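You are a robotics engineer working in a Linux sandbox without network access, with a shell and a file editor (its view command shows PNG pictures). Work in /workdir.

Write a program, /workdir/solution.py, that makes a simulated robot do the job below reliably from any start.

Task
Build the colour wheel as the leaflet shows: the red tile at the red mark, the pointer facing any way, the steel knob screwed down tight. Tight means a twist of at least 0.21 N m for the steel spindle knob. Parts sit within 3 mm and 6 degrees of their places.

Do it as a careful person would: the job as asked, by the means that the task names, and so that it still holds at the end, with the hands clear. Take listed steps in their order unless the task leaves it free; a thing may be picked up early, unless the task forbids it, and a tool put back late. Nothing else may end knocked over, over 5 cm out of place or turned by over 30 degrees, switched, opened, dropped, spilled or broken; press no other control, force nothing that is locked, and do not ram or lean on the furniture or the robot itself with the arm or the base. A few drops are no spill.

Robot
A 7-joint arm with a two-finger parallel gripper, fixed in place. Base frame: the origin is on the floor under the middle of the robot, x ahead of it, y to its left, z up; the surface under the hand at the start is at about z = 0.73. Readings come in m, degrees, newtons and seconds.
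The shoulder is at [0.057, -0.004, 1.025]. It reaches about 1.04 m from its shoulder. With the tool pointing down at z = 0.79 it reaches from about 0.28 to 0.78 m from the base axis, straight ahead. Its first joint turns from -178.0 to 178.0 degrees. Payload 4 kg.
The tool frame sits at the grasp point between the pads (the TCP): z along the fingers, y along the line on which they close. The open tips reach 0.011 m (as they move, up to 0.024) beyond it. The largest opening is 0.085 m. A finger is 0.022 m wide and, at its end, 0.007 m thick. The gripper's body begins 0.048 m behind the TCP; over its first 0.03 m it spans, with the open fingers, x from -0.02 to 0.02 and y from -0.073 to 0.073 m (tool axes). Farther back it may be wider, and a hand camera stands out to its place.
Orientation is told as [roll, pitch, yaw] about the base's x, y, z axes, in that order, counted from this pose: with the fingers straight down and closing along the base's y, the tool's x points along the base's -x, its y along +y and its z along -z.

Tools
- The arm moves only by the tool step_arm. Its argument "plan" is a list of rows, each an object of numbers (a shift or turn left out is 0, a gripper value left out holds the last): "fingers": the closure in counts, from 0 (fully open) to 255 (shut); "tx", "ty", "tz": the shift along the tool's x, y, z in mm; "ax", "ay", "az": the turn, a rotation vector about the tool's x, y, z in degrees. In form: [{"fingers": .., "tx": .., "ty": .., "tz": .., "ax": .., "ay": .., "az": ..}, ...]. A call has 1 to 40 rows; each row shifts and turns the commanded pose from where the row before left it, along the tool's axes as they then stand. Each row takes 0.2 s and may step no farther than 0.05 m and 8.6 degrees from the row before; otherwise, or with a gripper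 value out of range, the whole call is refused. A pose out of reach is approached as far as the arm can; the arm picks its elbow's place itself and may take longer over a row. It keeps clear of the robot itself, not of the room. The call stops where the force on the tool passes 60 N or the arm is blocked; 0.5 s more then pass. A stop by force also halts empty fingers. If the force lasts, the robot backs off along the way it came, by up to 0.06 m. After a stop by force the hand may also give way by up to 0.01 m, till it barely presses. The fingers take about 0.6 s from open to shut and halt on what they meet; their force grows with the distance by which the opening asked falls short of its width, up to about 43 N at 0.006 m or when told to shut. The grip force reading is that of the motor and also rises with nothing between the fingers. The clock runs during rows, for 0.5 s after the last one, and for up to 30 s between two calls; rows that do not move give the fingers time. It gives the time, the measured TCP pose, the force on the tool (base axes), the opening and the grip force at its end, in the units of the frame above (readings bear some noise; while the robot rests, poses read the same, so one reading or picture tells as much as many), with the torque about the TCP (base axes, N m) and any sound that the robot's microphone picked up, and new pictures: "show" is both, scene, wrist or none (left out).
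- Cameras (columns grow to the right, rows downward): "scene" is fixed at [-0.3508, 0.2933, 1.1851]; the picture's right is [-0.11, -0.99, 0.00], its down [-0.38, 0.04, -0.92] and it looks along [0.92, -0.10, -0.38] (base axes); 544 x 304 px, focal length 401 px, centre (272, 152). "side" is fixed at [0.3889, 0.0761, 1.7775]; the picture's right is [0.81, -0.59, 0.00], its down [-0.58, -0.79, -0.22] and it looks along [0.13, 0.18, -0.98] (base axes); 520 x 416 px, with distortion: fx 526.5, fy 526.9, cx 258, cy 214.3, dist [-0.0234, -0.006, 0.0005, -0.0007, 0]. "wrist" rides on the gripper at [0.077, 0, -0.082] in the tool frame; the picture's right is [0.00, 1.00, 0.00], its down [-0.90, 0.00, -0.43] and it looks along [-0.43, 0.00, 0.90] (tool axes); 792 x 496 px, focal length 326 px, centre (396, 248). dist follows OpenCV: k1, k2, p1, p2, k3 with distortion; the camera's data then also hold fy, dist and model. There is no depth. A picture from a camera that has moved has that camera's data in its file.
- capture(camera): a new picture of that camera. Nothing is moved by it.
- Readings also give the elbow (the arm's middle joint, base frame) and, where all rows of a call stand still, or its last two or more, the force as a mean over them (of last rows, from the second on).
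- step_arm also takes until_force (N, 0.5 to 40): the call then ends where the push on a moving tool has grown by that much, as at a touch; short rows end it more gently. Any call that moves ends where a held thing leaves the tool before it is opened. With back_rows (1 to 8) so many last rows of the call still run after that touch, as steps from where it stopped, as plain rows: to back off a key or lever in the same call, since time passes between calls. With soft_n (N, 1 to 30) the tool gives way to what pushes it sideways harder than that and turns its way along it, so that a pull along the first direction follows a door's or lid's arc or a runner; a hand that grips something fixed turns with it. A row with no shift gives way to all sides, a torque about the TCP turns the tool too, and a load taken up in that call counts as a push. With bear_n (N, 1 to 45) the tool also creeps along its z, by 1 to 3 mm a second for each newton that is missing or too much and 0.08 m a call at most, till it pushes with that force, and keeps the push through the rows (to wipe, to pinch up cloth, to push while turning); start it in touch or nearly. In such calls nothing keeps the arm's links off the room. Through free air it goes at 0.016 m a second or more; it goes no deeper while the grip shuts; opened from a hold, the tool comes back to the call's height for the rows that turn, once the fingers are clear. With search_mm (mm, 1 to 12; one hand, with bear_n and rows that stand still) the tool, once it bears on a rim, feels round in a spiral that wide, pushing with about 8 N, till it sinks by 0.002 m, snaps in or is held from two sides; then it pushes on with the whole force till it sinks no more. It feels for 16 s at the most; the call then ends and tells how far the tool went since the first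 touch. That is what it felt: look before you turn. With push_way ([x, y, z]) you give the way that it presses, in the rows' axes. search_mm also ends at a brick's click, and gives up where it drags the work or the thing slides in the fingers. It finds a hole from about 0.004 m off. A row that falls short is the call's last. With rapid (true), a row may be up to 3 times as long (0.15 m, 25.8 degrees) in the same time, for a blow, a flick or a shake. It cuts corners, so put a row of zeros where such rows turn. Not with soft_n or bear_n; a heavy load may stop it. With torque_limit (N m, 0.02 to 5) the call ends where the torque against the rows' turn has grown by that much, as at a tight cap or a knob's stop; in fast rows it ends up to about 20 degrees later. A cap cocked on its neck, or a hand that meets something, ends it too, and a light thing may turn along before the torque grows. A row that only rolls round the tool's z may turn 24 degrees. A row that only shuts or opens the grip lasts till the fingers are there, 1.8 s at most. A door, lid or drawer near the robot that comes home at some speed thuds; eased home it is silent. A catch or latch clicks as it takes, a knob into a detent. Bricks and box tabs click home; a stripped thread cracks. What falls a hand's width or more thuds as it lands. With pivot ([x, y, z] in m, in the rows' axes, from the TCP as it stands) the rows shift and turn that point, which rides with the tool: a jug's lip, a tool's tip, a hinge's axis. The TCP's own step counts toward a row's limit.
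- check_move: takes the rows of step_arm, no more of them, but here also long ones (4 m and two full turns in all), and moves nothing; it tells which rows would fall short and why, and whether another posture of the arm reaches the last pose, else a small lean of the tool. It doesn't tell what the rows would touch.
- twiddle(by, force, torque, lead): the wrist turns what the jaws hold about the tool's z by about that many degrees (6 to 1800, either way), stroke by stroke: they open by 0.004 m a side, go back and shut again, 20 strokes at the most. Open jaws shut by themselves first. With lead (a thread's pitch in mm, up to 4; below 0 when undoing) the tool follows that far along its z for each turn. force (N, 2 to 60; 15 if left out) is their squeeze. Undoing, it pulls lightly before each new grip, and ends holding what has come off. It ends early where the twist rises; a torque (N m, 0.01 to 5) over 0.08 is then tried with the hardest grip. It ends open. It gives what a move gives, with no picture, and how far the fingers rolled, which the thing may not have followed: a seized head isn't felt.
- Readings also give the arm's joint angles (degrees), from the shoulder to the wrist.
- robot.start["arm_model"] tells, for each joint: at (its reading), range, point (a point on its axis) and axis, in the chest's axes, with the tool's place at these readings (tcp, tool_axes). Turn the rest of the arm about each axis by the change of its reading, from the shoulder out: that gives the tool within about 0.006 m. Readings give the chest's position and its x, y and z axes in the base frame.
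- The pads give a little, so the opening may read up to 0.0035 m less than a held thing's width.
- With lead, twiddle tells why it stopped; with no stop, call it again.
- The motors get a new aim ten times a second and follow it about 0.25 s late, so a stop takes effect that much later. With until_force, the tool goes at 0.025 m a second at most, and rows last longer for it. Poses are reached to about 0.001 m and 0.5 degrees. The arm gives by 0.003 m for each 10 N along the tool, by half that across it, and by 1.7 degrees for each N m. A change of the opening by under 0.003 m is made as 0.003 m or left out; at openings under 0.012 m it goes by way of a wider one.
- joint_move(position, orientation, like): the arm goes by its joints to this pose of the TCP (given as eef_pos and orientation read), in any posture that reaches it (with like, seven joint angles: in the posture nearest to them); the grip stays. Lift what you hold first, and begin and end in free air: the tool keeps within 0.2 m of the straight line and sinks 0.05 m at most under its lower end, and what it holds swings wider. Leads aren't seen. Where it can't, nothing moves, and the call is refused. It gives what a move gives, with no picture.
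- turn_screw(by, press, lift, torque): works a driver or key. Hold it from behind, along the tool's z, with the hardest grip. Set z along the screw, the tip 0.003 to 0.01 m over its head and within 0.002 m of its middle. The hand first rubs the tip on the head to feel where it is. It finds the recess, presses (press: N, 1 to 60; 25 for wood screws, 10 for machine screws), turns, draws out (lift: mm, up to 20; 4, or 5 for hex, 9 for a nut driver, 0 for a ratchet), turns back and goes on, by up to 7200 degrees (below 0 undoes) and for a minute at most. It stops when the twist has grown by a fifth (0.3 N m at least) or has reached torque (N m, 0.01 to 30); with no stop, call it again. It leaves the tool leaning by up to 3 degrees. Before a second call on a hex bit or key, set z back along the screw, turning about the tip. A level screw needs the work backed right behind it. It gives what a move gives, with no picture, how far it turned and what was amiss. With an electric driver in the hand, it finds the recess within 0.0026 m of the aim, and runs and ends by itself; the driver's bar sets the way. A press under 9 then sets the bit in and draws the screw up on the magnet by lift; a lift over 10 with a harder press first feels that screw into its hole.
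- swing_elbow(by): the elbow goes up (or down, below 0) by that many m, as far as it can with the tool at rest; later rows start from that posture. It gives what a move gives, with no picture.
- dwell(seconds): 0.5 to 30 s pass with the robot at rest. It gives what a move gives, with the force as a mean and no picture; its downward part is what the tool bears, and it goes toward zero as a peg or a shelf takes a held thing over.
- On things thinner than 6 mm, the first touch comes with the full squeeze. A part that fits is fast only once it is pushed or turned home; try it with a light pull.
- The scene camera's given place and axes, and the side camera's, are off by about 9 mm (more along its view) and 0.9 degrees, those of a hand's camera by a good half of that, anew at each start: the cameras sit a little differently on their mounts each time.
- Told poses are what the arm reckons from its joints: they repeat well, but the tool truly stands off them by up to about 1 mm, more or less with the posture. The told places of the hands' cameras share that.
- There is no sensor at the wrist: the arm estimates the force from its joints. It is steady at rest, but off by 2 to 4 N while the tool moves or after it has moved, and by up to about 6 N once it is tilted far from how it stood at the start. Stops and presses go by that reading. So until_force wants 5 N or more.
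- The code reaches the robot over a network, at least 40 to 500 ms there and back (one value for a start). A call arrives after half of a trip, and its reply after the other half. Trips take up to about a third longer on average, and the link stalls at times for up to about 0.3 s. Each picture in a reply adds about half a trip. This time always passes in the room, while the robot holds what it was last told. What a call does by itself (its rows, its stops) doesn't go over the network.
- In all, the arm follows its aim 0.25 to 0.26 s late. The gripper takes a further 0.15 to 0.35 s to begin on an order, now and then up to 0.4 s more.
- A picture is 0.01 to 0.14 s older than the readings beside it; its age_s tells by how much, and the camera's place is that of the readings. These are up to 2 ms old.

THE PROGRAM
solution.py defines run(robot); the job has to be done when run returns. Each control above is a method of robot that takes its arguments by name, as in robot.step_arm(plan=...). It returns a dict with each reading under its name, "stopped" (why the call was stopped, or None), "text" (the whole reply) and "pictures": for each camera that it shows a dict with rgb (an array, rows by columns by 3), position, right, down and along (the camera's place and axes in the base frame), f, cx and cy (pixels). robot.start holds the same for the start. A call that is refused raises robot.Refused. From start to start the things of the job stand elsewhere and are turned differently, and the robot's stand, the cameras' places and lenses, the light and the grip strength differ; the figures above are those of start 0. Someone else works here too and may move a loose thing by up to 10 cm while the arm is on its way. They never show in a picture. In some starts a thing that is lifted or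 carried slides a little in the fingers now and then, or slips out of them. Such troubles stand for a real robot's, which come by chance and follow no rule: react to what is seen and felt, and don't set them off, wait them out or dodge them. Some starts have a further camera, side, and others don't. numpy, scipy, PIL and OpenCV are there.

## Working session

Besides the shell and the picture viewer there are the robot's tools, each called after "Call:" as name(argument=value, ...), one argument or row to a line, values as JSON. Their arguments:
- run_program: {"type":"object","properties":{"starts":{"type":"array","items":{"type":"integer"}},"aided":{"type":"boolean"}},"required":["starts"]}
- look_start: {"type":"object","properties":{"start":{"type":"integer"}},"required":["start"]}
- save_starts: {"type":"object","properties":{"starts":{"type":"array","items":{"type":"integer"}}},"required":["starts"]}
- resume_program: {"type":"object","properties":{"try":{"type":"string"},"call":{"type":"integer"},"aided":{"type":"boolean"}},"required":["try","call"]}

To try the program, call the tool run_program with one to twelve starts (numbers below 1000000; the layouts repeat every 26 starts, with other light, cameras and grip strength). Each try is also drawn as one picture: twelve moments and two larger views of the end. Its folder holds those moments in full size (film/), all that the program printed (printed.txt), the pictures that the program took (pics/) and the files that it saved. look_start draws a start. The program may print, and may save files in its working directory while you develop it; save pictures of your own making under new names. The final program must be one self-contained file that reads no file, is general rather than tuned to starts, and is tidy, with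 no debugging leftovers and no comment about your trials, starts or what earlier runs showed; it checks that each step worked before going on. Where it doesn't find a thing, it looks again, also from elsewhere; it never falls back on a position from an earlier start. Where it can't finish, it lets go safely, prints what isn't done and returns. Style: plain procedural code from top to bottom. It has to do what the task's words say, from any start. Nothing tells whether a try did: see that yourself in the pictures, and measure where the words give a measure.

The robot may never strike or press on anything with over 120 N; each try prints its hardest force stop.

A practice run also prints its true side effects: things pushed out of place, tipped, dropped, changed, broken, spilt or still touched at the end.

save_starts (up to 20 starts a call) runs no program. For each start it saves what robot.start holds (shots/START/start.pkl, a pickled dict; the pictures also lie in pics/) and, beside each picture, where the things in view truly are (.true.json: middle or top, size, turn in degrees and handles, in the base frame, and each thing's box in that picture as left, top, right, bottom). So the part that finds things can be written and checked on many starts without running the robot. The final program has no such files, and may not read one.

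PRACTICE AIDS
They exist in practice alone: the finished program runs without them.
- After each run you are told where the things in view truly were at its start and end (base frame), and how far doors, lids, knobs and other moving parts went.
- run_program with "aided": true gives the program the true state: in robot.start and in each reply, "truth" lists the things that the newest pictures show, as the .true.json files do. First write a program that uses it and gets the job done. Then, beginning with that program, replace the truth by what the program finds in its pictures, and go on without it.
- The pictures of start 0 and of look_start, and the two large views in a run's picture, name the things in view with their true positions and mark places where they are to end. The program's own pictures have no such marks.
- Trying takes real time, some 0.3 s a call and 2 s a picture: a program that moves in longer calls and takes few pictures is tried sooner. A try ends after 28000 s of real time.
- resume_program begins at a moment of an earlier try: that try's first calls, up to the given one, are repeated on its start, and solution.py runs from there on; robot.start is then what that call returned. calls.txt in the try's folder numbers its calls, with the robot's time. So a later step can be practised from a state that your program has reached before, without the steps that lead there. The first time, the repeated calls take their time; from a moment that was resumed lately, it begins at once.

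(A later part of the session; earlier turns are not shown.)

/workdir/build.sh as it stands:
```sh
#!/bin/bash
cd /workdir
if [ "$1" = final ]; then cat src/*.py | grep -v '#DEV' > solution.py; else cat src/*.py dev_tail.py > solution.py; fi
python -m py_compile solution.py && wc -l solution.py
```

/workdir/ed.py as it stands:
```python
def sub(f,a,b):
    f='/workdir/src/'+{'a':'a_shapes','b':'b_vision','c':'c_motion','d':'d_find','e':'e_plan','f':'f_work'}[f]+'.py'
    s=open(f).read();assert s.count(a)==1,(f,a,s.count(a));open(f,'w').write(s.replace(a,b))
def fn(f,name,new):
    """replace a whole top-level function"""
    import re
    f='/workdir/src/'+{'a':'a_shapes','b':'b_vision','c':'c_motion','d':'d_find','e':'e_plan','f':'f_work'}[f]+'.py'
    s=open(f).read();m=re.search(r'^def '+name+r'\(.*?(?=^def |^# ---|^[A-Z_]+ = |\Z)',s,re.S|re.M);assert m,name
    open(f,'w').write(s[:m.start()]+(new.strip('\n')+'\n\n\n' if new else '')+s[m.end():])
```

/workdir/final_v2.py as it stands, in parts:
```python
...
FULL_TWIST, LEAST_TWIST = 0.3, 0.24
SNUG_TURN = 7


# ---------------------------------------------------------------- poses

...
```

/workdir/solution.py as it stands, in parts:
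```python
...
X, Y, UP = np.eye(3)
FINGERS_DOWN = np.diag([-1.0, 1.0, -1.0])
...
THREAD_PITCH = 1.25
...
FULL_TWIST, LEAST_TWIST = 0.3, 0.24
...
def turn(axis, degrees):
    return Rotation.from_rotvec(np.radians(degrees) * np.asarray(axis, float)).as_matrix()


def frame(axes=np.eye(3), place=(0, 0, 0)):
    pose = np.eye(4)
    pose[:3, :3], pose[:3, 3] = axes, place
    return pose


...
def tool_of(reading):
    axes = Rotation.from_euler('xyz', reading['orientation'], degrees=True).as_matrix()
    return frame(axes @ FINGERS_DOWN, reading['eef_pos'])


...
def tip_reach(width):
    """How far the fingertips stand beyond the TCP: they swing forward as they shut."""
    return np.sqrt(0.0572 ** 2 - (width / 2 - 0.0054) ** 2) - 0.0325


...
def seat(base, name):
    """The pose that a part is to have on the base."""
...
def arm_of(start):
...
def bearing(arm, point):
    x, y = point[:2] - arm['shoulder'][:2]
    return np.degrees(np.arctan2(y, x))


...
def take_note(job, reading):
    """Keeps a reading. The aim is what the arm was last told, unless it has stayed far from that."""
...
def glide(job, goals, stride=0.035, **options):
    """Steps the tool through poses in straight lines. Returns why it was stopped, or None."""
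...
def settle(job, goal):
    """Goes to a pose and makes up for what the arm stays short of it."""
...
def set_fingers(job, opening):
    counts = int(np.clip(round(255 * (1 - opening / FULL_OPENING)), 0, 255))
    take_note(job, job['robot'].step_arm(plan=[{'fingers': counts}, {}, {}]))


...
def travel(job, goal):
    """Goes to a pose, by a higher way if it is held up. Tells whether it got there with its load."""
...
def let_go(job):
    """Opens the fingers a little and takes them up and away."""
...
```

Call:
run_program(
  starts=[3004,4006,4007,4011,4001,4012,4013,4014,4015,4016],
  aided=true,
)

```text
start 3004: the program ran to its end; ended at 1693 s after 502 calls; force stops 0; side effects: none; picture: runs/027_start3004/film.png
truly, at the start (base frame, m): red wheel tile middle [0.494, 0.469, 0.747], turned 8.0 degrees; orange wheel tile middle [0.79, 0.153, 0.747], turned 62.0 degrees; yellow wheel tile middle [0.488, 0.318, 0.747], turned 47.0 degrees; green wheel tile middle [0.694, -0.103, 0.747], turned 23.0 degrees; teal wheel tile middle [0.911, 0.13, 0.747], turned 124.0 degrees; blue wheel tile middle [0.3, 0.311, 0.747], turned -11.0 degrees; purple wheel tile middle [0.783, 0.002, 0.747], turned -34.0 degrees; pink wheel tile middle [0.565, 0.425, 0.747], turned -135.0 degrees; black tone disc middle [0.421, 0.36, 0.745], turned 126.0 degrees; grey tone disc middle [0.744, 0.088, 0.745], turned 134.0 degrees; white tone disc middle [0.421, 0.202, 0.745], turned -98.0 degrees; brass spacer middle [0.578, -0.04, 0.738], turned 132.0 degrees; wooden pointer middle [0.51, 0.115, 0.75], turned -45.0 degrees; steel spindle knob middle [0.59, 0.032, 0.747], turned -45.0 degrees; colour wheel board middle [0.601, 0.205, 0.738], turned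 -45.0 degrees; colour wheel base middle [0.622, 0.227, 0.786], turned -45.0 degrees
truly, at the end (base frame, m): red wheel tile middle [0.67, 0.274, 0.763], turned -45.0 degrees; orange wheel tile middle [0.691, 0.226, 0.763], turned -90.0 degrees; yellow wheel tile middle [0.67, 0.177, 0.763], turned -135.0 degrees; green wheel tile middle [0.622, 0.159, 0.763], turned 180.0 degrees; teal wheel tile middle [0.574, 0.178, 0.763], turned 134.0 degrees; blue wheel tile middle [0.555, 0.226, 0.763], turned 90.0 degrees; purple wheel tile middle [0.575, 0.274, 0.763], turned 45.0 degrees; pink wheel tile middle [0.623, 0.294, 0.763], turned -1.0 degrees; black tone disc middle [0.623, 0.226, 0.761], turned -108.0 degrees; grey tone disc middle [0.622, 0.226, 0.773], turned -144.0 degrees; white tone disc middle [0.622, 0.226, 0.785], turned -98.0 degrees; brass spacer middle [0.622, 0.226, 0.799], turned 150.0 degrees; wooden pointer middle [0.622, 0.226, 0.811], turned 14.0 degrees; steel spindle knob middle [0.622, 0.226, 0.824], turned -84.0 degrees; colour wheel base middle [0.622, 0.226, 0.786], turned -45.0 degrees; colour wheel board middle [0.601, 0.205, 0.738], turned -45.0 degrees
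0.16:-900/6@114 0.16:-900/6@-68 0.16:T361/5@-76 0.3:-40/2@-81 0.3:-40/1@-82 0.3:-40/1@-82 0.24:T2/2@-82
final -83 zero 0.19: 13/-83 11/-83 9/-83 3/-83 28/-83 38/-83 31/-83 19/-84 27/-84 25/-84 10/-84 13/-84 13/-84 10/-84 11/-84 36/-84
The colour wheel is built and the knob is tight.

start 4006: the program ran to its end; ended at 1818 s after 531 calls; force stops 0; side effects: none; picture: runs/027_start4006/film.png
truly, at the start (base frame, m): red wheel tile middle [0.454, 0.569, 0.747], turned 125.0 degrees; orange wheel tile middle [0.718, 0.237, 0.747], turned -138.0 degrees; yellow wheel tile middle [0.417, 0.389, 0.747], turned 47.0 degrees; green wheel tile middle [0.578, 0.022, 0.747], turned -50.0 degrees; teal wheel tile middle [0.787, 0.135, 0.747], turned -7.0 degrees; blue wheel tile middle [0.23, 0.395, 0.745], turned -134.0 degrees; purple wheel tile middle [0.73, 0.058, 0.746], turned 126.0 degrees; pink wheel tile middle [0.491, 0.463, 0.747], turned -138.0 degrees; black tone disc middle [0.345, 0.484, 0.745], turned 74.0 degrees; grey tone disc middle [0.635, 0.118, 0.745], turned -171.0 degrees; white tone disc middle [0.334, 0.278, 0.745], turned 23.0 degrees; brass spacer middle [0.489, 0.095, 0.747], turned -20.0 degrees; wooden pointer middle [0.44, 0.185, 0.75], turned -45.0 degrees; steel spindle knob middle [0.537, 0.08, 0.747], turned 110.0 degrees
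truly, at the end (base frame, m): red wheel tile middle [0.6, 0.345, 0.763], turned -45.0 degrees; orange wheel tile middle [0.619, 0.297, 0.763], turned -90.0 degrees; yellow wheel tile middle [0.599, 0.249, 0.763], turned -135.0 degrees; green wheel tile middle [0.551, 0.23, 0.763], turned 180.0 degrees; teal wheel tile middle [0.503, 0.25, 0.763], turned 135.0 degrees; blue wheel tile middle [0.484, 0.297, 0.763], turned 90.0 degrees; purple wheel tile middle [0.504, 0.346, 0.763], turned 45.0 degrees; pink wheel tile middle [0.551, 0.365, 0.763], turned 0.0 degrees; black tone disc middle [0.552, 0.297, 0.761], turned -76.0 degrees; grey tone disc middle [0.552, 0.297, 0.773], turned 97.0 degrees; white tone disc middle [0.551, 0.297, 0.785], turned -69.0 degrees; brass spacer middle [0.552, 0.297, 0.799], turned -101.0 degrees; wooden pointer middle [0.551, 0.297, 0.811], turned 134.0 degrees; steel spindle knob middle [0.552, 0.297, 0.824], turned 94.0 degrees; colour wheel base middle [0.552, 0.297, 0.786], turned -45.0 degrees; colour wheel board middle [0.53, 0.276, 0.738], turned -45.0 degrees
0.16:-900/6@-59 0.16:-900/6@121 0.16:T332/4@109 0.3:T1/2@100 0.3:-40/1@99 0.3:T17/2@99 0.24:-40/1@99 0.16:T16/2@98 0.3:T1/2@98 0.3:-40/1@98 0.3:-40/2@97 0.24:T2/2@97
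final 96 zero 0.13: 26/96 24/96 22/96 22/95 8/95 23/95 14/95 15/95 33/95 41/95 42/95 37/94 33/94 27/94 27/94 20/94
The colour wheel is built and the knob is tight.

start 4007: the program ran to its end; ended at 1721 s after 504 calls; force stops 0; side effects: none; picture: runs/027_start4007/film.png
truly, at the start (base frame, m): red wheel tile middle [0.439, 0.555, 0.747], turned -23.0 degrees; orange wheel tile middle [0.689, 0.223, 0.747], turned 135.0 degrees; yellow wheel tile middle [0.417, 0.389, 0.747], turned 47.0 degrees; green wheel tile middle [0.648, -0.034, 0.744], turned -13.0 degrees; teal wheel tile middle [0.778, 0.177, 0.747], turned 42.0 degrees; blue wheel tile middle [0.307, 0.372, 0.747], turned 138.0 degrees; purple wheel tile middle [0.704, 0.103, 0.747], turned 49.0 degrees; pink wheel tile middle [0.491, 0.463, 0.747], turned -138.0 degrees; black tone disc middle [0.382, 0.481, 0.745], turned -69.0 degrees; grey tone disc middle [0.643, 0.163, 0.745], turned -45.0 degrees; white tone disc middle [0.274, 0.325, 0.745], turned -138.0 degrees; brass spacer middle [0.827, 0.219, 0.747], turned 77.0 degrees; wooden pointer middle [0.44, 0.185, 0.75], turned -45.0 degrees; steel spindle knob middle [0.52, 0.103, 0.747], turned -45.0 degrees; colour wheel base middle [0.551, 0.297, 0.786], turned -45.0 degrees; colour wheel board middle [0.53, 0.276, 0.738], turned -45.0 degrees
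truly, at the end (base frame, m): red wheel tile middle [0.599, 0.345, 0.763], turned -45.0 degrees; orange wheel tile middle [0.619, 0.298, 0.763], turned -90.0 degrees; yellow wheel tile middle [0.599, 0.25, 0.763], turned -135.0 degrees; green wheel tile middle [0.551, 0.229, 0.763], turned -180.0 degrees; teal wheel tile middle [0.503, 0.249, 0.763], turned 135.0 degrees; blue wheel tile middle [0.483, 0.298, 0.763], turned 90.0 degrees; purple wheel tile middle [0.503, 0.346, 0.763], turned 45.0 degrees; pink wheel tile middle [0.551, 0.365, 0.763], turned 0.0 degrees; black tone disc middle [0.551, 0.298, 0.761], turned 145.0 degrees; grey tone disc middle [0.551, 0.298, 0.773], turned 160.0 degrees; white tone disc middle [0.552, 0.297, 0.785], turned 61.0 degrees; brass spacer middle [0.551, 0.298, 0.799], turned -20.0 degrees; wooden pointer middle [0.552, 0.298, 0.811], turned -46.0 degrees; steel spindle knob middle [0.551, 0.297, 0.824], turned -83.0 degrees; colour wheel base middle [0.551, 0.297, 0.786], turned -45.0 degrees; colour wheel board middle [0.53, 0.276, 0.738], turned -45.0 degrees
0.16:-900/6@121 0.16:-900/6@-59 0.16:T332/4@-70 0.3:-40/2@-79 0.3:T17/2@-79 0.3:-40/1@-80 0.24:T2/2@-80
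final -81 zero -0.09: 8/-81 22/-81 17/-81 5/-81 1/-81 -13/-81 -6/-81 10/-81 19/-82 5/-82 11/-82 -3/-83 -1/-83 1/-83 1/-83 -8/-83
The colour wheel is built and the knob is tight.

start 4011: the program ran to its end; ended at 1749 s after 497 calls; force stops 0; side effects: none; picture: runs/027_start4011/film.png
truly, at the start (base frame, m): red wheel tile middle [0.322, 0.569, 0.747], turned 158.0 degrees; orange wheel tile middle [0.633, 0.282, 0.747], turned 146.0 degrees; yellow wheel tile middle [0.288, 0.426, 0.747], turned 50.0 degrees; green wheel tile middle [0.547, 0.063, 0.747], turned -90.0 degrees; teal wheel tile middle [0.672, 0.212, 0.747], turned 42.0 degrees; blue wheel tile middle [0.129, 0.407, 0.747], turned 99.0 degrees; purple wheel tile middle [0.597, 0.138, 0.747], turned 49.0 degrees; pink wheel tile middle [0.385, 0.499, 0.747], turned -138.0 degrees; black tone disc middle [0.263, 0.504, 0.745], turned 50.0 degrees; grey tone disc middle [0.567, 0.207, 0.745], turned -72.0 degrees; white tone disc middle [0.247, 0.31, 0.745], turned 53.0 degrees; brass spacer middle [0.516, 0.159, 0.747], turned 47.0 degrees; wooden pointer middle [0.334, 0.221, 0.75], turned -45.0 degrees; steel spindle knob middle [0.435, 0.142, 0.747], turned -80.0 degrees; colour wheel board middle [0.424, 0.311, 0.738], turned -45.0 degrees; colour wheel base middle [0.445, 0.333, 0.786], turned -45.0 degrees
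truly, at the end (base frame, m): red wheel tile middle [0.493, 0.381, 0.763], turned -45.0 degrees; orange wheel tile middle [0.513, 0.333, 0.763], turned -90.0 degrees; yellow wheel tile middle [0.493, 0.285, 0.763], turned -135.0 degrees; green wheel tile middle [0.445, 0.265, 0.763], turned -180.0 degrees; teal wheel tile middle [0.397, 0.286, 0.763], turned 135.0 degrees; blue wheel tile middle [0.378, 0.334, 0.763], turned 90.0 degrees; purple wheel tile middle [0.397, 0.381, 0.763], turned 45.0 degrees; pink wheel tile middle [0.445, 0.401, 0.763], turned 0.0 degrees; black tone disc middle [0.445, 0.333, 0.761], turned -136.0 degrees; grey tone disc middle [0.446, 0.333, 0.773], turned -44.0 degrees; white tone disc middle [0.445, 0.332, 0.785], turned 72.0 degrees; brass spacer middle [0.446, 0.333, 0.799], turned 80.0 degrees; wooden pointer middle [0.445, 0.333, 0.811], turned -16.0 degrees; steel spindle knob middle [0.445, 0.333, 0.824], turned -121.0 degrees; colour wheel base middle [0.445, 0.333, 0.786], turned -45.0 degrees; colour wheel board middle [0.424, 0.311, 0.738], turned -45.0 degrees
0.16:-900/6@90 0.16:-740/5@71 0.16:T502/5@-100 0.3:T11/2@-115 0.3:T1/2@-117 0.3:T0/2@-117 0.24:T1/2@-117
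final -118 zero 0.16: 20/-118 0/-118 25/-118 32/-118 56/-119 28/-119 37/-119 39/-120 31/-120 19/-120 19/-120 11/-120 22/-120 27/-120 53/-120 53/-121
The colour wheel is built and the knob is tight.

start 4001: the program ran to its end; ended at 1701 s after 505 calls; force stops 0; side effects: none; picture: runs/027_start4001/film.png
truly, at the start (base frame, m): red wheel tile middle [0.454, 0.569, 0.747], turned 164.0 degrees; orange wheel tile middle [0.718, 0.237, 0.747], turned -138.0 degrees; yellow wheel tile middle [0.401, 0.363, 0.747], turned 138.0 degrees; green wheel tile middle [0.701, 0.022, 0.745], turned -53.0 degrees; teal wheel tile middle [0.817, 0.149, 0.747], turned 171.0 degrees; blue wheel tile middle [0.278, 0.399, 0.747], turned 46.0 degrees; purple wheel tile middle [0.719, 0.108, 0.747], turned -63.0 degrees; pink wheel tile middle [0.491, 0.463, 0.747], turned -138.0 degrees; black tone disc middle [0.346, 0.495, 0.745], turned -18.0 degrees; grey tone disc middle [0.643, 0.163, 0.745], turned -45.0 degrees; white tone disc middle [0.571, 0.12, 0.745], turned 21.0 degrees; brass spacer middle [0.835, 0.241, 0.738], turned 137.0 degrees; wooden pointer middle [0.44, 0.185, 0.75], turned -45.0 degrees; steel spindle knob middle [0.507, 0.047, 0.742], turned -79.0 degrees
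truly, at the end (base frame, m): red wheel tile middle [0.599, 0.346, 0.763], turned -45.0 degrees; orange wheel tile middle [0.619, 0.297, 0.763], turned -90.0 degrees; yellow wheel tile middle [0.599, 0.249, 0.763], turned -135.0 degrees; green wheel tile middle [0.552, 0.229, 0.763], turned 180.0 degrees; teal wheel tile middle [0.503, 0.249, 0.763], turned 135.0 degrees; blue wheel tile middle [0.484, 0.298, 0.763], turned 90.0 degrees; purple wheel tile middle [0.504, 0.346, 0.763], turned 45.0 degrees; pink wheel tile middle [0.551, 0.365, 0.763], turned 0.0 degrees; black tone disc middle [0.552, 0.297, 0.761], turned 156.0 degrees; grey tone disc middle [0.552, 0.297, 0.773], turned 99.0 degrees; white tone disc middle [0.552, 0.297, 0.785], turned 168.0 degrees; brass spacer middle [0.551, 0.297, 0.799], turned -95.0 degrees; wooden pointer middle [0.552, 0.297, 0.811], turned 134.0 degrees; steel spindle knob middle [0.551, 0.297, 0.824], turned -36.0 degrees; colour wheel base middle [0.551, 0.297, 0.786], turned -45.0 degrees; colour wheel board middle [0.53, 0.276, 0.738], turned -45.0 degrees
0.16:-900/6@-178 0.16:-900/6@2 0.16:T371/5@-13 0.3:T1/2@-21 0.3:T2/2@-25 0.3:T1/2@-28 0.24:T1/2@-30
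final -31 zero 0.21: 56/-32 57/-32 81/-32 50/-33 47/-33 41/-34 41/-34 22/-34 25/-34 19/-34 31/-34 37/-34 51/-35 69/-35 60/-36 32/-36
The colour wheel is built and the knob is tight.

start 4012: the program ran to its end; ended at 1833 s after 516 calls; force stops 0; side effects: none; picture: runs/027_start4012/film.png
truly, at the start (base frame, m): red wheel tile middle [0.417, 0.511, 0.747], turned -76.0 degrees; orange wheel tile middle [0.742, 0.26, 0.747], turned 162.0 degrees; yellow wheel tile middle [0.417, 0.389, 0.747], turned 47.0 degrees; green wheel tile middle [0.612, -0.036, 0.747], turned 171.0 degrees; teal wheel tile middle [0.85, 0.174, 0.745], turned -175.0 degrees; blue wheel tile middle [0.257, 0.405, 0.747], turned 36.0 degrees; purple wheel tile middle [0.728, 0.081, 0.747], turned -64.0 degrees; pink wheel tile middle [0.491, 0.463, 0.747], turned -138.0 degrees; black tone disc middle [0.357, 0.449, 0.745], turned -45.0 degrees; grey tone disc middle [0.412, 0.144, 0.743], turned 35.0 degrees; white tone disc middle [0.379, 0.325, 0.745], turned 19.0 degrees; brass spacer middle [0.68, 0.145, 0.747], turned -116.0 degrees; wooden pointer middle [0.44, 0.185, 0.75], turned -45.0 degrees; steel spindle knob middle [0.499, 0.052, 0.74], turned 171.0 degrees; colour wheel board middle [0.53, 0.276, 0.738], turned -45.0 degrees; colour wheel base middle [0.552, 0.297, 0.786], turned -45.0 degrees
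truly, at the end (base frame, m): red wheel tile middle [0.601, 0.345, 0.763], turned -45.0 degrees; orange wheel tile middle [0.62, 0.296, 0.763], turned -90.0 degrees; yellow wheel tile middle [0.6, 0.249, 0.763], turned -136.0 degrees; green wheel tile middle [0.552, 0.229, 0.763], turned 180.0 degrees; teal wheel tile middle [0.504, 0.249, 0.763], turned 135.0 degrees; blue wheel tile middle [0.484, 0.298, 0.763], turned 90.0 degrees; purple wheel tile middle [0.504, 0.346, 0.763], turned 45.0 degrees; pink wheel tile middle [0.552, 0.364, 0.763], turned 0.0 degrees; black tone disc middle [0.552, 0.297, 0.761], turned 168.0 degrees; grey tone disc middle [0.552, 0.298, 0.773], turned 30.0 degrees; white tone disc middle [0.552, 0.297, 0.785], turned 15.0 degrees; brass spacer middle [0.552, 0.296, 0.799], turned -120.0 degrees; wooden pointer middle [0.551, 0.297, 0.811], turned -46.0 degrees; steel spindle knob middle [0.552, 0.297, 0.824], turned 145.0 degrees; colour wheel base middle [0.552, 0.297, 0.786], turned -45.0 degrees; colour wheel board middle [0.53, 0.276, 0.738], turned -45.0 degrees
0.16:-900/6@1 0.16:-730/5@-9 0.16:T540/6@167 0.3:T1/2@159 0.3:T1/2@155 0.3:T2/2@153 0.24:T0/2@151
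final 150 zero 0.08: 39/149 45/149 51/148 39/148 46/147 50/147 32/147 33/147 20/147 14/147 22/147 36/147 42/146 45/146 40/145 35/145
The colour wheel is built and the knob is tight.

start 4013: the program ran to its end; ended at 1840 s after 527 calls; force stops 0; side effects: none; picture: runs/027_start4013/film.png
truly, at the start (base frame, m): red wheel tile middle [0.476, 0.521, 0.747], turned 47.0 degrees; orange wheel tile middle [0.742, 0.19, 0.747], turned -51.0 degrees; yellow wheel tile middle [0.452, 0.354, 0.747], turned 47.0 degrees; green wheel tile middle [0.622, -0.039, 0.747], turned -175.0 degrees; teal wheel tile middle [0.85, 0.14, 0.747], turned -164.0 degrees; blue wheel tile middle [0.282, 0.33, 0.747], turned -122.0 degrees; purple wheel tile middle [0.689, 0.029, 0.747], turned -142.0 degrees; pink wheel tile middle [0.538, 0.485, 0.747], turned 57.0 degrees; black tone disc middle [0.34, 0.431, 0.744], turned 149.0 degrees; grey tone disc middle [0.65, 0.125, 0.745], turned 119.0 degrees; white tone disc middle [0.376, 0.217, 0.745], turned 107.0 degrees; brass spacer middle [0.786, 0.239, 0.747], turned -110.0 degrees; wooden pointer middle [0.475, 0.15, 0.75], turned -45.0 degrees; steel spindle knob middle [0.55, 0.05, 0.747], turned 9.0 degrees; colour wheel board middle [0.566, 0.241, 0.738], turned -45.0 degrees; colour wheel base middle [0.587, 0.262, 0.786], turned -45.0 degrees
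truly, at the end (base frame, m): red wheel tile middle [0.635, 0.31, 0.763], turned -45.0 degrees; orange wheel tile middle [0.655, 0.261, 0.763], turned -90.0 degrees; yellow wheel tile middle [0.635, 0.213, 0.763], turned -135.0 degrees; green wheel tile middle [0.587, 0.194, 0.763], turned 180.0 degrees; teal wheel tile middle [0.539, 0.214, 0.763], turned 135.0 degrees; blue wheel tile middle [0.519, 0.262, 0.763], turned 90.0 degrees; purple wheel tile middle [0.539, 0.31, 0.763], turned 45.0 degrees; pink wheel tile middle [0.588, 0.33, 0.763], turned 0.0 degrees; black tone disc middle [0.587, 0.262, 0.761], turned 93.0 degrees; grey tone disc middle [0.587, 0.261, 0.773], turned 60.0 degrees; white tone disc middle [0.587, 0.262, 0.785], turned 53.0 degrees; brass spacer middle [0.586, 0.261, 0.799], turned -77.0 degrees; wooden pointer middle [0.587, 0.262, 0.811], turned -16.0 degrees; steel spindle knob middle [0.587, 0.262, 0.824], turned -8.0 degrees; colour wheel base middle [0.587, 0.262, 0.786], turned -45.0 degrees; colour wheel board middle [0.566, 0.241, 0.738], turned -45.0 degrees
0.16:-900/6@-153 0.16:-730/5@-163 0.16:T502/5@17 0.3:T1/2@9 0.3:T1/2@7 0.3:T1/2@5 0.24:T0/2@4
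final 1 zero 0.06: 54/-1 81/-4 52/-5 54/-5 32/-6 45/-6 23/-6 22/-6 22/-6 16/-6 31/-6 52/-7 70/-7 69/-8 53/-8 40/-8
The colour wheel is built and the knob is tight.

start 4014: the program ran to its end; ended at 1697 s after 506 calls; force stops 0; side effects: none; picture: runs/027_start4014/film.png
truly, at the start (base frame, m): red wheel tile middle [0.488, 0.558, 0.747], turned 31.0 degrees; orange wheel tile middle [0.725, 0.244, 0.747], turned 153.0 degrees; yellow wheel tile middle [0.418, 0.381, 0.747], turned 34.0 degrees; green wheel tile middle [0.665, 0.064, 0.747], turned -131.0 degrees; teal wheel tile middle [0.874, 0.221, 0.747], turned -15.0 degrees; blue wheel tile middle [0.312, 0.43, 0.747], turned 47.0 degrees; purple wheel tile middle [0.781, 0.102, 0.745], turned -58.0 degrees; pink wheel tile middle [0.527, 0.499, 0.747], turned -138.0 degrees; black tone disc middle [0.392, 0.485, 0.745], turned -45.0 degrees; grey tone disc middle [0.649, 0.173, 0.745], turned -9.0 degrees; white tone disc middle [0.352, 0.334, 0.745], turned -41.0 degrees; brass spacer middle [0.813, 0.297, 0.747], turned -2.0 degrees; wooden pointer middle [0.475, 0.221, 0.75], turned -45.0 degrees; steel spindle knob middle [0.566, 0.163, 0.747], turned 48.0 degrees
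truly, at the end (base frame, m): red wheel tile middle [0.635, 0.381, 0.763], turned -45.0 degrees; orange wheel tile middle [0.655, 0.333, 0.763], turned -90.0 degrees; yellow wheel tile middle [0.635, 0.285, 0.763], turned -135.0 degrees; green wheel tile middle [0.586, 0.265, 0.763], turned 180.0 degrees; teal wheel tile middle [0.538, 0.285, 0.763], turned 135.0 degrees; blue wheel tile middle [0.518, 0.333, 0.763], turned 90.0 degrees; purple wheel tile middle [0.539, 0.381, 0.763], turned 45.0 degrees; pink wheel tile middle [0.587, 0.401, 0.763], turned 0.0 degrees; black tone disc middle [0.586, 0.332, 0.761], turned 65.0 degrees; grey tone disc middle [0.586, 0.333, 0.773], turned 101.0 degrees; white tone disc middle [0.586, 0.333, 0.785], turned 62.0 degrees; brass spacer middle [0.586, 0.333, 0.799], turned 52.0 degrees; wooden pointer middle [0.586, 0.332, 0.811], turned 14.0 degrees; steel spindle knob middle [0.587, 0.333, 0.824], turned 31.0 degrees; colour wheel base middle [0.587, 0.333, 0.786], turned -45.0 degrees; colour wheel board middle [0.566, 0.311, 0.738], turned -45.0 degrees
0.16:-900/6@-119 0.16:-900/6@61 0.16:T373/5@48 0.3:T1/2@37 0.3:T2/2@36 0.3:-40/2@35 0.24:T21/2@35
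final 34 zero 0.13: 35/34 28/34 32/33 28/33 33/33 17/33 15/33 12/33 23/33 33/33 35/32 41/32 44/32 32/31 27/31 20/31
The colour wheel is built and the knob is tight.

start 4015: the program ran to its end; ended at 1857 s after 509 calls; force stops 0; side effects: none; picture: runs/027_start4015/film.png
truly, at the start (base frame, m): red wheel tile middle [0.372, 0.612, 0.747], turned -52.0 degrees; orange wheel tile middle [0.684, 0.332, 0.747], turned -49.0 degrees; yellow wheel tile middle [0.29, 0.44, 0.747], turned -123.0 degrees; green wheel tile middle [0.586, 0.093, 0.747], turned -12.0 degrees; teal wheel tile middle [0.773, 0.242, 0.746], turned 35.0 degrees; blue wheel tile middle [0.16, 0.426, 0.747], turned 32.0 degrees; purple wheel tile middle [0.633, 0.173, 0.747], turned 49.0 degrees; pink wheel tile middle [0.421, 0.534, 0.747], turned -138.0 degrees; black tone disc middle [0.204, 0.513, 0.743], turned 40.0 degrees; grey tone disc middle [0.554, 0.199, 0.745], turned -123.0 degrees; white tone disc middle [0.286, 0.524, 0.745], turned -66.0 degrees; brass spacer middle [0.236, 0.307, 0.738], turned 136.0 degrees; wooden pointer middle [0.369, 0.256, 0.75], turned -45.0 degrees; steel spindle knob middle [0.434, 0.176, 0.747], turned 14.0 degrees; colour wheel board middle [0.459, 0.347, 0.738], turned -45.0 degrees; colour wheel base middle [0.481, 0.368, 0.786], turned -45.0 degrees
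truly, at the end (base frame, m): red wheel tile middle [0.529, 0.416, 0.763], turned -45.0 degrees; orange wheel tile middle [0.548, 0.368, 0.763], turned -90.0 degrees; yellow wheel tile middle [0.529, 0.32, 0.763], turned -135.0 degrees; green wheel tile middle [0.481, 0.3, 0.763], turned -180.0 degrees; teal wheel tile middle [0.432, 0.32, 0.763], turned 135.0 degrees; blue wheel tile middle [0.413, 0.368, 0.763], turned 90.0 degrees; purple wheel tile middle [0.433, 0.416, 0.763], turned 45.0 degrees; pink wheel tile middle [0.481, 0.436, 0.763], turned 0.0 degrees; black tone disc middle [0.481, 0.368, 0.761], turned -16.0 degrees; grey tone disc middle [0.48, 0.368, 0.773], turned 140.0 degrees; white tone disc middle [0.481, 0.368, 0.785], turned 136.0 degrees; brass spacer middle [0.48, 0.368, 0.799], turned -95.0 degrees; wooden pointer middle [0.481, 0.369, 0.811], turned 44.0 degrees; steel spindle knob middle [0.481, 0.368, 0.824], turned 55.0 degrees; colour wheel base middle [0.481, 0.368, 0.786], turned -45.0 degrees; colour wheel board middle [0.46, 0.347, 0.738], turned -45.0 degrees
0.16:-900/6@-91 0.16:-900/6@90 0.16:T332/4@80 0.3:T2/2@67 0.3:T1/2@64 0.3:T1/2@61 0.24:T1/2@61
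final 59 zero 0.21: 35/59 31/58 9/58 32/58 46/58 61/58 52/57 44/57 38/56 27/56 22/56 19/56 25/55 12/55 36/55 52/55
The colour wheel is built and the knob is tight.

start 4016: the program ran to its end; ended at 1726 s after 507 calls; force stops 0; side effects: none; picture: runs/027_start4016/film.png
truly, at the start (base frame, m): red wheel tile middle [0.391, 0.598, 0.747], turned 125.0 degrees; orange wheel tile middle [0.753, 0.343, 0.747], turned -138.0 degrees; yellow wheel tile middle [0.392, 0.482, 0.747], turned -164.0 degrees; green wheel tile middle [0.615, 0.135, 0.747], turned 134.0 degrees; teal wheel tile middle [0.798, 0.276, 0.747], turned -24.0 degrees; blue wheel tile middle [0.303, 0.539, 0.745], turned 147.0 degrees; purple wheel tile middle [0.74, 0.179, 0.747], turned -90.0 degrees; pink wheel tile middle [0.527, 0.569, 0.747], turned -138.0 degrees; black tone disc middle [0.297, 0.402, 0.743], turned -153.0 degrees; grey tone disc middle [0.638, 0.229, 0.745], turned -112.0 degrees; white tone disc middle [0.431, 0.265, 0.742], turned 107.0 degrees; brass spacer middle [0.859, 0.325, 0.747], turned -118.0 degrees; wooden pointer middle [0.475, 0.292, 0.75], turned -45.0 degrees; steel spindle knob middle [0.531, 0.186, 0.747], turned -150.0 degrees; colour wheel board middle [0.566, 0.382, 0.738], turned -45.0 degrees; colour wheel base middle [0.587, 0.403, 0.786], turned -45.0 degrees
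truly, at the end (base frame, m): red wheel tile middle [0.635, 0.451, 0.763], turned -45.0 degrees; orange wheel tile middle [0.655, 0.403, 0.763], turned -91.0 degrees; yellow wheel tile middle [0.635, 0.355, 0.763], turned -135.0 degrees; green wheel tile middle [0.587, 0.335, 0.763], turned 180.0 degrees; teal wheel tile middle [0.539, 0.355, 0.763], turned 135.0 degrees; blue wheel tile middle [0.519, 0.403, 0.763], turned 89.0 degrees; purple wheel tile middle [0.539, 0.452, 0.763], turned 45.0 degrees; pink wheel tile middle [0.587, 0.471, 0.763], turned -1.0 degrees; black tone disc middle [0.587, 0.403, 0.761], turned -32.0 degrees; grey tone disc middle [0.587, 0.403, 0.773], turned 6.0 degrees; white tone disc middle [0.587, 0.403, 0.785], turned -106.0 degrees; brass spacer middle [0.587, 0.404, 0.799], turned -38.0 degrees; wooden pointer middle [0.587, 0.403, 0.811], turned 134.0 degrees; steel spindle knob middle [0.587, 0.403, 0.824], turned -172.0 degrees; colour wheel base middle [0.587, 0.403, 0.786], turned -45.0 degrees; colour wheel board middle [0.566, 0.382, 0.738], turned -45.0 degrees
0.16:-870/6@66 0.16:-900/6@-114 0.16:T393/5@-159 0.3:-40/1@-167 0.3:-40/1@-168 0.3:-40/2@-168 0.24:T2/2@-169
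final -169 zero -0.07: 15/-170 15/-170 4/-170 12/-170 -1/-170 6/-170 8/-170 3/-170 -3/-170 10/-171 20/-171 3/-171 20/-172 7/-172 -18/-172 -4/-172
The colour wheel is built and the knob is tight.
```

```bash
cd /workdir && cp final_v4.py solution.py
```

```text
(no output)
```

```bash
cd /workdir && grep -n twiddle runs/027_start4016/calls.txt; grep -n "KNOB = " -A6 final_v5.py; grep -n "'knob':" final_v5.py | head; grep -n "def tip_reach" -A5 final_v5.py
```

```text
453:453 1460.2 s twiddle
455:455 1533.6 s twiddle
457:457 1584.2 s twiddle
459:459 1591.8 s twiddle
461:461 1599.4 s twiddle
463:463 1616.0 s twiddle
465:465 1637.3 s twiddle
24:    'pointer': (0.59, 0.43, 0.31), 'knob': (0.69, 0.68, 0.65),
28:    'spacer': (1.2, 0.02), 'knob': (0.7, 0.03), 'table': (0.25, 0.03), 'board': (0.22, 0.015)}
182:    'knob': prism(ring(0.015, 12), 0.016, 0.0009, [(ring(0.0045), 0)],
1114:    elif name == 'knob':
1356:        elif job['held'] and name != 'knob':
194:def tip_reach(width):
195-    """How far the fingertips stand beyond the TCP: they swing forward as they shut."""
196-    return np.sqrt(0.0572 ** 2 - (width / 2 - 0.0054) ** 2) - 0.0325
197-
198-
199-def finger_boxes(width):
```

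```bash
cd /workdir && cat final_v5.py - > probe5.py <<'E'


def state(r):
    t = {x['name']: x for x in r.get('truth') or []}
    k, b = t.get('steel spindle knob', {}), t.get('colour wheel base', {})
    return k.get('yaw'), b.get('centre'), b.get('yaw'), r['width'], r['finger_force']


def run(robot):
    start = robot.start
    job = dict(robot=robot, arm=arm_of(start), reading=start, tool=tool_of(start), aim=tool_of(start), held=None)
    place = job['tool'][:3, 3].copy()
    print('start', place, start['orientation'], state(robot.step_arm(plan=[{}], show='wrist')))

    def rows(plan, **k):
        r = robot.step_arm(plan=plan, **k)
        job['aim'] = tool_of(r); take_note(job, r)
        return r

    def roll(step, count, up=0.0):
        set_fingers(job, 0.041)
        rows([{'az': -step}] * count)
        axes = turn(UP, job['reading']['orientation'][2]) @ FINGERS_DOWN
        glide(job, [frame(axes, place + UP * up)], stride=0.003, until_force=8)
        set_fingers(job, 0)
        r = rows([{'az': step}] * count)
        print('roll', step, count, up, r['stopped'], state(r))

    def undo():
        set_fingers(job, 0.041)
        rows([{'az': 24}] * 3)
        set_fingers(job, 0)
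        r = rows([{'az': -24}] * 3)
        print('undo', state(r))

    for _ in range(3):
        roll(2, 30)
    for _ in range(3):
        roll(8, 8)
    for _ in range(3):
        roll(24, 3)
    for _ in range(2):
        roll(2, 30, -0.005)
    for _ in range(2):
        roll(24, 3, -0.005)
    for _ in range(2):
        roll(2, 30, 0.004)
    for _ in range(2):
        roll(24, 3, 0.004)
    undo(); undo()
    for _ in range(2):
        roll(24, 3)
    set_fingers(job, 0.041)
    let_go(job)
E
cp probe5.py solution.py; python -m py_compile solution.py
```

```text
(no output)
```

Call:
resume_program(
  try="027_start4016",
  call=458,
  aided=true,
)

```text
start 4016: the program ran to its end; ended at 1829 s after 106 calls; force stops 0; side effects: none; picture: runs/028_start4016/film.png
truly, at the start (base frame, m): red wheel tile middle [0.391, 0.598, 0.747], turned 125.0 degrees; orange wheel tile middle [0.753, 0.343, 0.747], turned -138.0 degrees; yellow wheel tile middle [0.392, 0.482, 0.747], turned -164.0 degrees; green wheel tile middle [0.615, 0.135, 0.747], turned 134.0 degrees; teal wheel tile middle [0.798, 0.276, 0.747], turned -24.0 degrees; blue wheel tile middle [0.303, 0.539, 0.745], turned 147.0 degrees; purple wheel tile middle [0.74, 0.179, 0.747], turned -90.0 degrees; pink wheel tile middle [0.527, 0.569, 0.747], turned -138.0 degrees; black tone disc middle [0.297, 0.402, 0.743], turned -153.0 degrees; grey tone disc middle [0.638, 0.229, 0.745], turned -112.0 degrees; white tone disc middle [0.431, 0.265, 0.742], turned 107.0 degrees; brass spacer middle [0.859, 0.325, 0.747], turned -118.0 degrees; wooden pointer middle [0.475, 0.292, 0.75], turned -45.0 degrees; steel spindle knob middle [0.531, 0.186, 0.747], turned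 -150.0 degrees; colour wheel board middle [0.566, 0.382, 0.738], turned -45.0 degrees; colour wheel base middle [0.587, 0.403, 0.786], turned -45.0 degrees
truly, at the end (base frame, m): red wheel tile middle [0.635, 0.451, 0.763], turned -45.0 degrees; orange wheel tile middle [0.655, 0.403, 0.763], turned -91.0 degrees; yellow wheel tile middle [0.634, 0.355, 0.763], turned -136.0 degrees; green wheel tile middle [0.586, 0.336, 0.763], turned 179.0 degrees; teal wheel tile middle [0.538, 0.356, 0.763], turned 135.0 degrees; blue wheel tile middle [0.518, 0.404, 0.763], turned 89.0 degrees; purple wheel tile middle [0.538, 0.452, 0.763], turned 44.0 degrees; pink wheel tile middle [0.587, 0.471, 0.763], turned -1.0 degrees; black tone disc middle [0.586, 0.403, 0.761], turned -32.0 degrees; grey tone disc middle [0.587, 0.403, 0.773], turned 5.0 degrees; white tone disc middle [0.586, 0.403, 0.785], turned -107.0 degrees; brass spacer middle [0.586, 0.404, 0.799], turned -39.0 degrees; wooden pointer middle [0.587, 0.403, 0.811], turned 133.0 degrees; steel spindle knob middle [0.586, 0.404, 0.824], turned -175.0 degrees; colour wheel base middle [0.586, 0.404, 0.786], turned -46.0 degrees; colour wheel board middle [0.566, 0.382, 0.738], turned -45.0 degrees
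start [0.5869 0.4033 0.8473] [-0.1, 0.3, -158.9] (-159.0, [0.587, 0.403, 0.786], -45.0, 0.0443, 0.1)
roll 2 30 0.0 None (-166.0, [0.587, 0.403, 0.786], -45.0, 0.0295, 20.4)
roll 2 30 0.0 None (-167.0, [0.587, 0.403, 0.786], -45.0, 0.0295, 20.2)
roll 2 30 0.0 None (-169.0, [0.587, 0.403, 0.786], -45.0, 0.0301, 20.9)
roll 8 8 0.0 None (-169.0, [0.586, 0.403, 0.786], -45.0, 0.0301, 20.4)
roll 8 8 0.0 None (-169.0, [0.586, 0.403, 0.786], -45.0, 0.0301, 20.5)
roll 8 8 0.0 None (-170.0, [0.586, 0.403, 0.786], -45.0, 0.0301, 20.8)
roll 24 3 0.0 None (-170.0, [0.586, 0.403, 0.786], -45.0, 0.0301, 20.8)
roll 24 3 0.0 None (-171.0, [0.586, 0.403, 0.786], -45.0, 0.0301, 20.5)
roll 24 3 0.0 None (-172.0, [0.586, 0.403, 0.786], -45.0, 0.0301, 21.5)
roll 2 30 -0.005 None (-173.0, [0.586, 0.403, 0.786], -45.0, 0.0301, 20.6)
roll 2 30 -0.005 None (-174.0, [0.586, 0.403, 0.786], -45.0, 0.0301, 20.3)
roll 24 3 -0.005 None (-174.0, [0.586, 0.403, 0.786], -45.0, 0.0301, 20.5)
roll 24 3 -0.005 None (-174.0, [0.586, 0.403, 0.786], -45.0, 0.0301, 20.9)
roll 2 30 0.004 None (-175.0, [0.586, 0.403, 0.786], -45.0, 0.0301, 21.4)
roll 2 30 0.004 None (-175.0, [0.586, 0.404, 0.786], -45.0, 0.0301, 20.8)
roll 24 3 0.004 None (-176.0, [0.586, 0.404, 0.786], -45.0, 0.0301, 20.6)
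roll 24 3 0.004 None (-176.0, [0.586, 0.404, 0.786], -46.0, 0.0301, 20.9)
undo (-175.0, [0.586, 0.403, 0.786], -45.0, 0.0301, 20.2)
undo (-174.0, [0.586, 0.404, 0.786], -45.0, 0.0301, 20.2)
roll 24 3 0.0 None (-175.0, [0.586, 0.404, 0.786], -45.0, 0.0301, 20.7)
roll 24 3 0.0 None (-175.0, [0.586, 0.404, 0.786], -46.0, 0.0301, 20.7)
```

```bash
cd /workdir && cp final_v4.py solution.py && cat runs/028*/printed.txt
```

```text
start [0.5869 0.4033 0.8473] [-0.1, 0.3, -158.9] (-159.0, [0.587, 0.403, 0.786], -45.0, 0.0443, 0.1)
roll 2 30 0.0 None (-166.0, [0.587, 0.403, 0.786], -45.0, 0.0295, 20.4)
roll 2 30 0.0 None (-167.0, [0.587, 0.403, 0.786], -45.0, 0.0295, 20.2)
roll 2 30 0.0 None (-169.0, [0.587, 0.403, 0.786], -45.0, 0.0301, 20.9)
roll 8 8 0.0 None (-169.0, [0.586, 0.403, 0.786], -45.0, 0.0301, 20.4)
roll 8 8 0.0 None (-169.0, [0.586, 0.403, 0.786], -45.0, 0.0301, 20.5)
roll 8 8 0.0 None (-170.0, [0.586, 0.403, 0.786], -45.0, 0.0301, 20.8)
roll 24 3 0.0 None (-170.0, [0.586, 0.403, 0.786], -45.0, 0.0301, 20.8)
roll 24 3 0.0 None (-171.0, [0.586, 0.403, 0.786], -45.0, 0.0301, 20.5)
roll 24 3 0.0 None (-172.0, [0.586, 0.403, 0.786], -45.0, 0.0301, 21.5)
roll 2 30 -0.005 None (-173.0, [0.586, 0.403, 0.786], -45.0, 0.0301, 20.6)
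roll 2 30 -0.005 None (-174.0, [0.586, 0.403, 0.786], -45.0, 0.0301, 20.3)
roll 24 3 -0.005 None (-174.0, [0.586, 0.403, 0.786], -45.0, 0.0301, 20.5)
roll 24 3 -0.005 None (-174.0, [0.586, 0.403, 0.786], -45.0, 0.0301, 20.9)
roll 2 30 0.004 None (-175.0, [0.586, 0.403, 0.786], -45.0, 0.0301, 21.4)
roll 2 30 0.004 None (-175.0, [0.586, 0.404, 0.786], -45.0, 0.0301, 20.8)
roll 24 3 0.004 None (-176.0, [0.586, 0.404, 0.786], -45.0, 0.0301, 20.6)
roll 24 3 0.004 None (-176.0, [0.586, 0.404, 0.786], -46.0, 0.0301, 20.9)
undo (-175.0, [0.586, 0.403, 0.786], -45.0, 0.0301, 20.2)
undo (-174.0, [0.586, 0.404, 0.786], -45.0, 0.0301, 20.2)
roll 24 3 0.0 None (-175.0, [0.586, 0.404, 0.786], -45.0, 0.0301, 20.7)
roll 24 3 0.0 None (-175.0, [0.586, 0.404, 0.786], -46.0, 0.0301, 20.7)
```

```bash
cd /workdir && cp -r src src_v8 && PYTHONPATH=/workdir python - <<'E'
from ed import *
sub('a',"""SNUG_TURN = 7
# Turn, squeeze and twist (N m): the knob is run down, drawn tight three times and then tested.
KNOB_STEPS = [(900, 15, 0.16), (40, 60, 0.3), (40, 60, 0.3), (40, 60, 0.3), (40, 60, 0.24)]
""","""FIRST_TWIST, FULL_TWIST, TEST_TWIST = 0.16, 0.3, 0.24
SNUG_TURN = 7
""")
fn('f','tighten','''
def turn_knob(job, place, by, force, torque):
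    """Turns the knob on, in up to four tries, each from the middle of it. Tells whether it met the twist."""
    for _ in range(4):
        axes = turn(UP, job['reading']['orientation'][2]) @ FINGERS_DOWN
        if glide(job, [frame(axes, place)], stride=0.003, until_force=8):
            break
        reading = job['robot'].twiddle(by=by, force=force, torque=torque, lead=THREAD_PITCH)
        job['aim'] = tool_of(reading)
        stopped = take_note(job, reading) or ''
        if 'twist' in stopped or 'shut' in stopped:
            return 'twist' in stopped
    return False


def tighten(job):
    """Takes the knob on the spindle from above, runs it down its thread, draws it tight and tests it.

    The long turn ends at a twist that even a weak grip can give, so that the fingers never slip for long.
    Since the arm only estimates the twist, a knob that has passed its test is given a few degrees more.
    """
    seated = seat(job['base'], 'knob')
    place = seated[:3, 3] + UP * (tip_reach(0.029) - 0.001)
    axes = turn(UP, bearing(job['arm'], place) - 180) @ FINGERS_DOWN
    set_fingers(job, 0.041)
    if not travel(job, frame(axes, place + UP * 0.035)):
        return
    settle(job, frame(axes, place + UP * 0.022))
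    if turn_knob(job, place, by=900, force=15, torque=FIRST_TWIST):
        for _ in range(4):
            turn_knob(job, place, by=40, force=60, torque=FULL_TWIST)
        job['tight'] = turn_knob(job, place, by=40, force=60, torque=TEST_TWIST)
    if job['tight']:
        set_fingers(job, 0)
        glide(job, [job['aim'] @ frame(turn(UP, degrees + 1)) for degrees in range(SNUG_TURN)])
        set_fingers(job, 0.041)
    job['parts']['knob'] = seated
    let_go(job)
''')
E
./build.sh final && python lint.py && cp solution.py final_v6.py && diff final_v2.py final_v6.py; awk 'length>120' solution.py | wc -l
```

```text
1480 solution.py
unused top ['run']
dups set()
jump unused {None}
triple blanks 0 single before def 0
38c38
< FULL_TWIST, LEAST_TWIST = 0.3, 0.24
---
> FIRST_TWIST, FULL_TWIST, TEST_TWIST = 0.16, 0.3, 0.24
890a891,895
> def on_seat(job, name):
>     """Whether a part was last let go on its pegs or the spindle."""
>     return np.linalg.norm((job['parts'][name] - seat(job['base'], name))[:2, 3]) < 0.0002
> 
> 
892,893c897,898
<     """Makes sure that the base hasn't been moved, and finds it anew if it has."""
<     known = job['base']
---
>     """Makes sure that the base hasn't been moved, and finds it anew, with what it bears, if it has."""
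>     known, borne = job['base'], [name for name in job['parts'] if name in job['done'] or on_seat(job, name)]
904c909
<             job['parts'].update({name: seat(job['base'], name) for name in job['done']})
---
>             job['parts'].update({name: job['base'] @ inverse(known) @ job['parts'][name] for name in borne})
1068c1073
<     if len(views) < 2 or np.linalg.norm((pose - seat(job['base'], name))[:2, 3]) > 0.0002:
---
>     if len(views) < 2:
1082,1083c1087,1090
<             if stays(job, views, name):
<                 return views
---
>             if on_seat(job, name):
>                 follow_base(job, views)
>                 if stays(job, views, name):
>                     return views
1361a1369,1382
> def turn_knob(job, place, by, force, torque):
>     """Turns the knob on, in up to four tries, each from the middle of it. Tells whether it met the twist."""
>     for _ in range(4):
>         axes = turn(UP, job['reading']['orientation'][2]) @ FINGERS_DOWN
>         if glide(job, [frame(axes, place)], stride=0.003, until_force=8):
>             break
>         reading = job['robot'].twiddle(by=by, force=force, torque=torque, lead=THREAD_PITCH)
>         job['aim'] = tool_of(reading)
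>         stopped = take_note(job, reading) or ''
>         if 'twist' in stopped or 'shut' in stopped:
>             return 'twist' in stopped
>     return False
> 
> 
1363c1384
<     """Takes the knob on the spindle from above and turns it down its thread till it bears the twist.
---
>     """Takes the knob on the spindle from above, runs it down its thread, draws it tight and tests it.
1365,1367c1386,1387
<     The knob is tight once a fresh try meets the twist at once. Fingers that slip before
<     the full twist is felt get a last try with the least that will do. Since the arm
<     only estimates the twist, a tight knob is given a few degrees more.
---
>     The long turn ends at a twist that even a weak grip can give, so that the fingers never slip for long.
>     Since the arm only estimates the twist, a knob that has passed its test is given a few degrees more.
1376,1384c1396,1399
<     for by, torque in [(900, FULL_TWIST)] * 5 + [(60, LEAST_TWIST)]:
<         if glide(job, [frame(axes, place)], stride=0.003, until_force=8):
<             break
<         reading = job['robot'].twiddle(by=by, force=15, torque=torque, lead=THREAD_PITCH)
<         job['aim'], axes = tool_of(reading), turn(UP, reading['orientation'][2]) @ FINGERS_DOWN
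<         stopped = take_note(job, reading) or ''
<         job['tight'] = 'twist' in stopped and abs(reading['fingers rolled']) < 90
<         if job['tight'] or 'shut' in stopped:
<             break
---
>     if turn_knob(job, place, by=900, force=15, torque=FIRST_TWIST):
>         for _ in range(4):
>             turn_knob(job, place, by=40, force=60, torque=FULL_TWIST)
>         job['tight'] = turn_knob(job, place, by=40, force=60, torque=TEST_TWIST)
1412c1427
<         if carried:
---
>         if carried and not on_seat(job, name):
0
```

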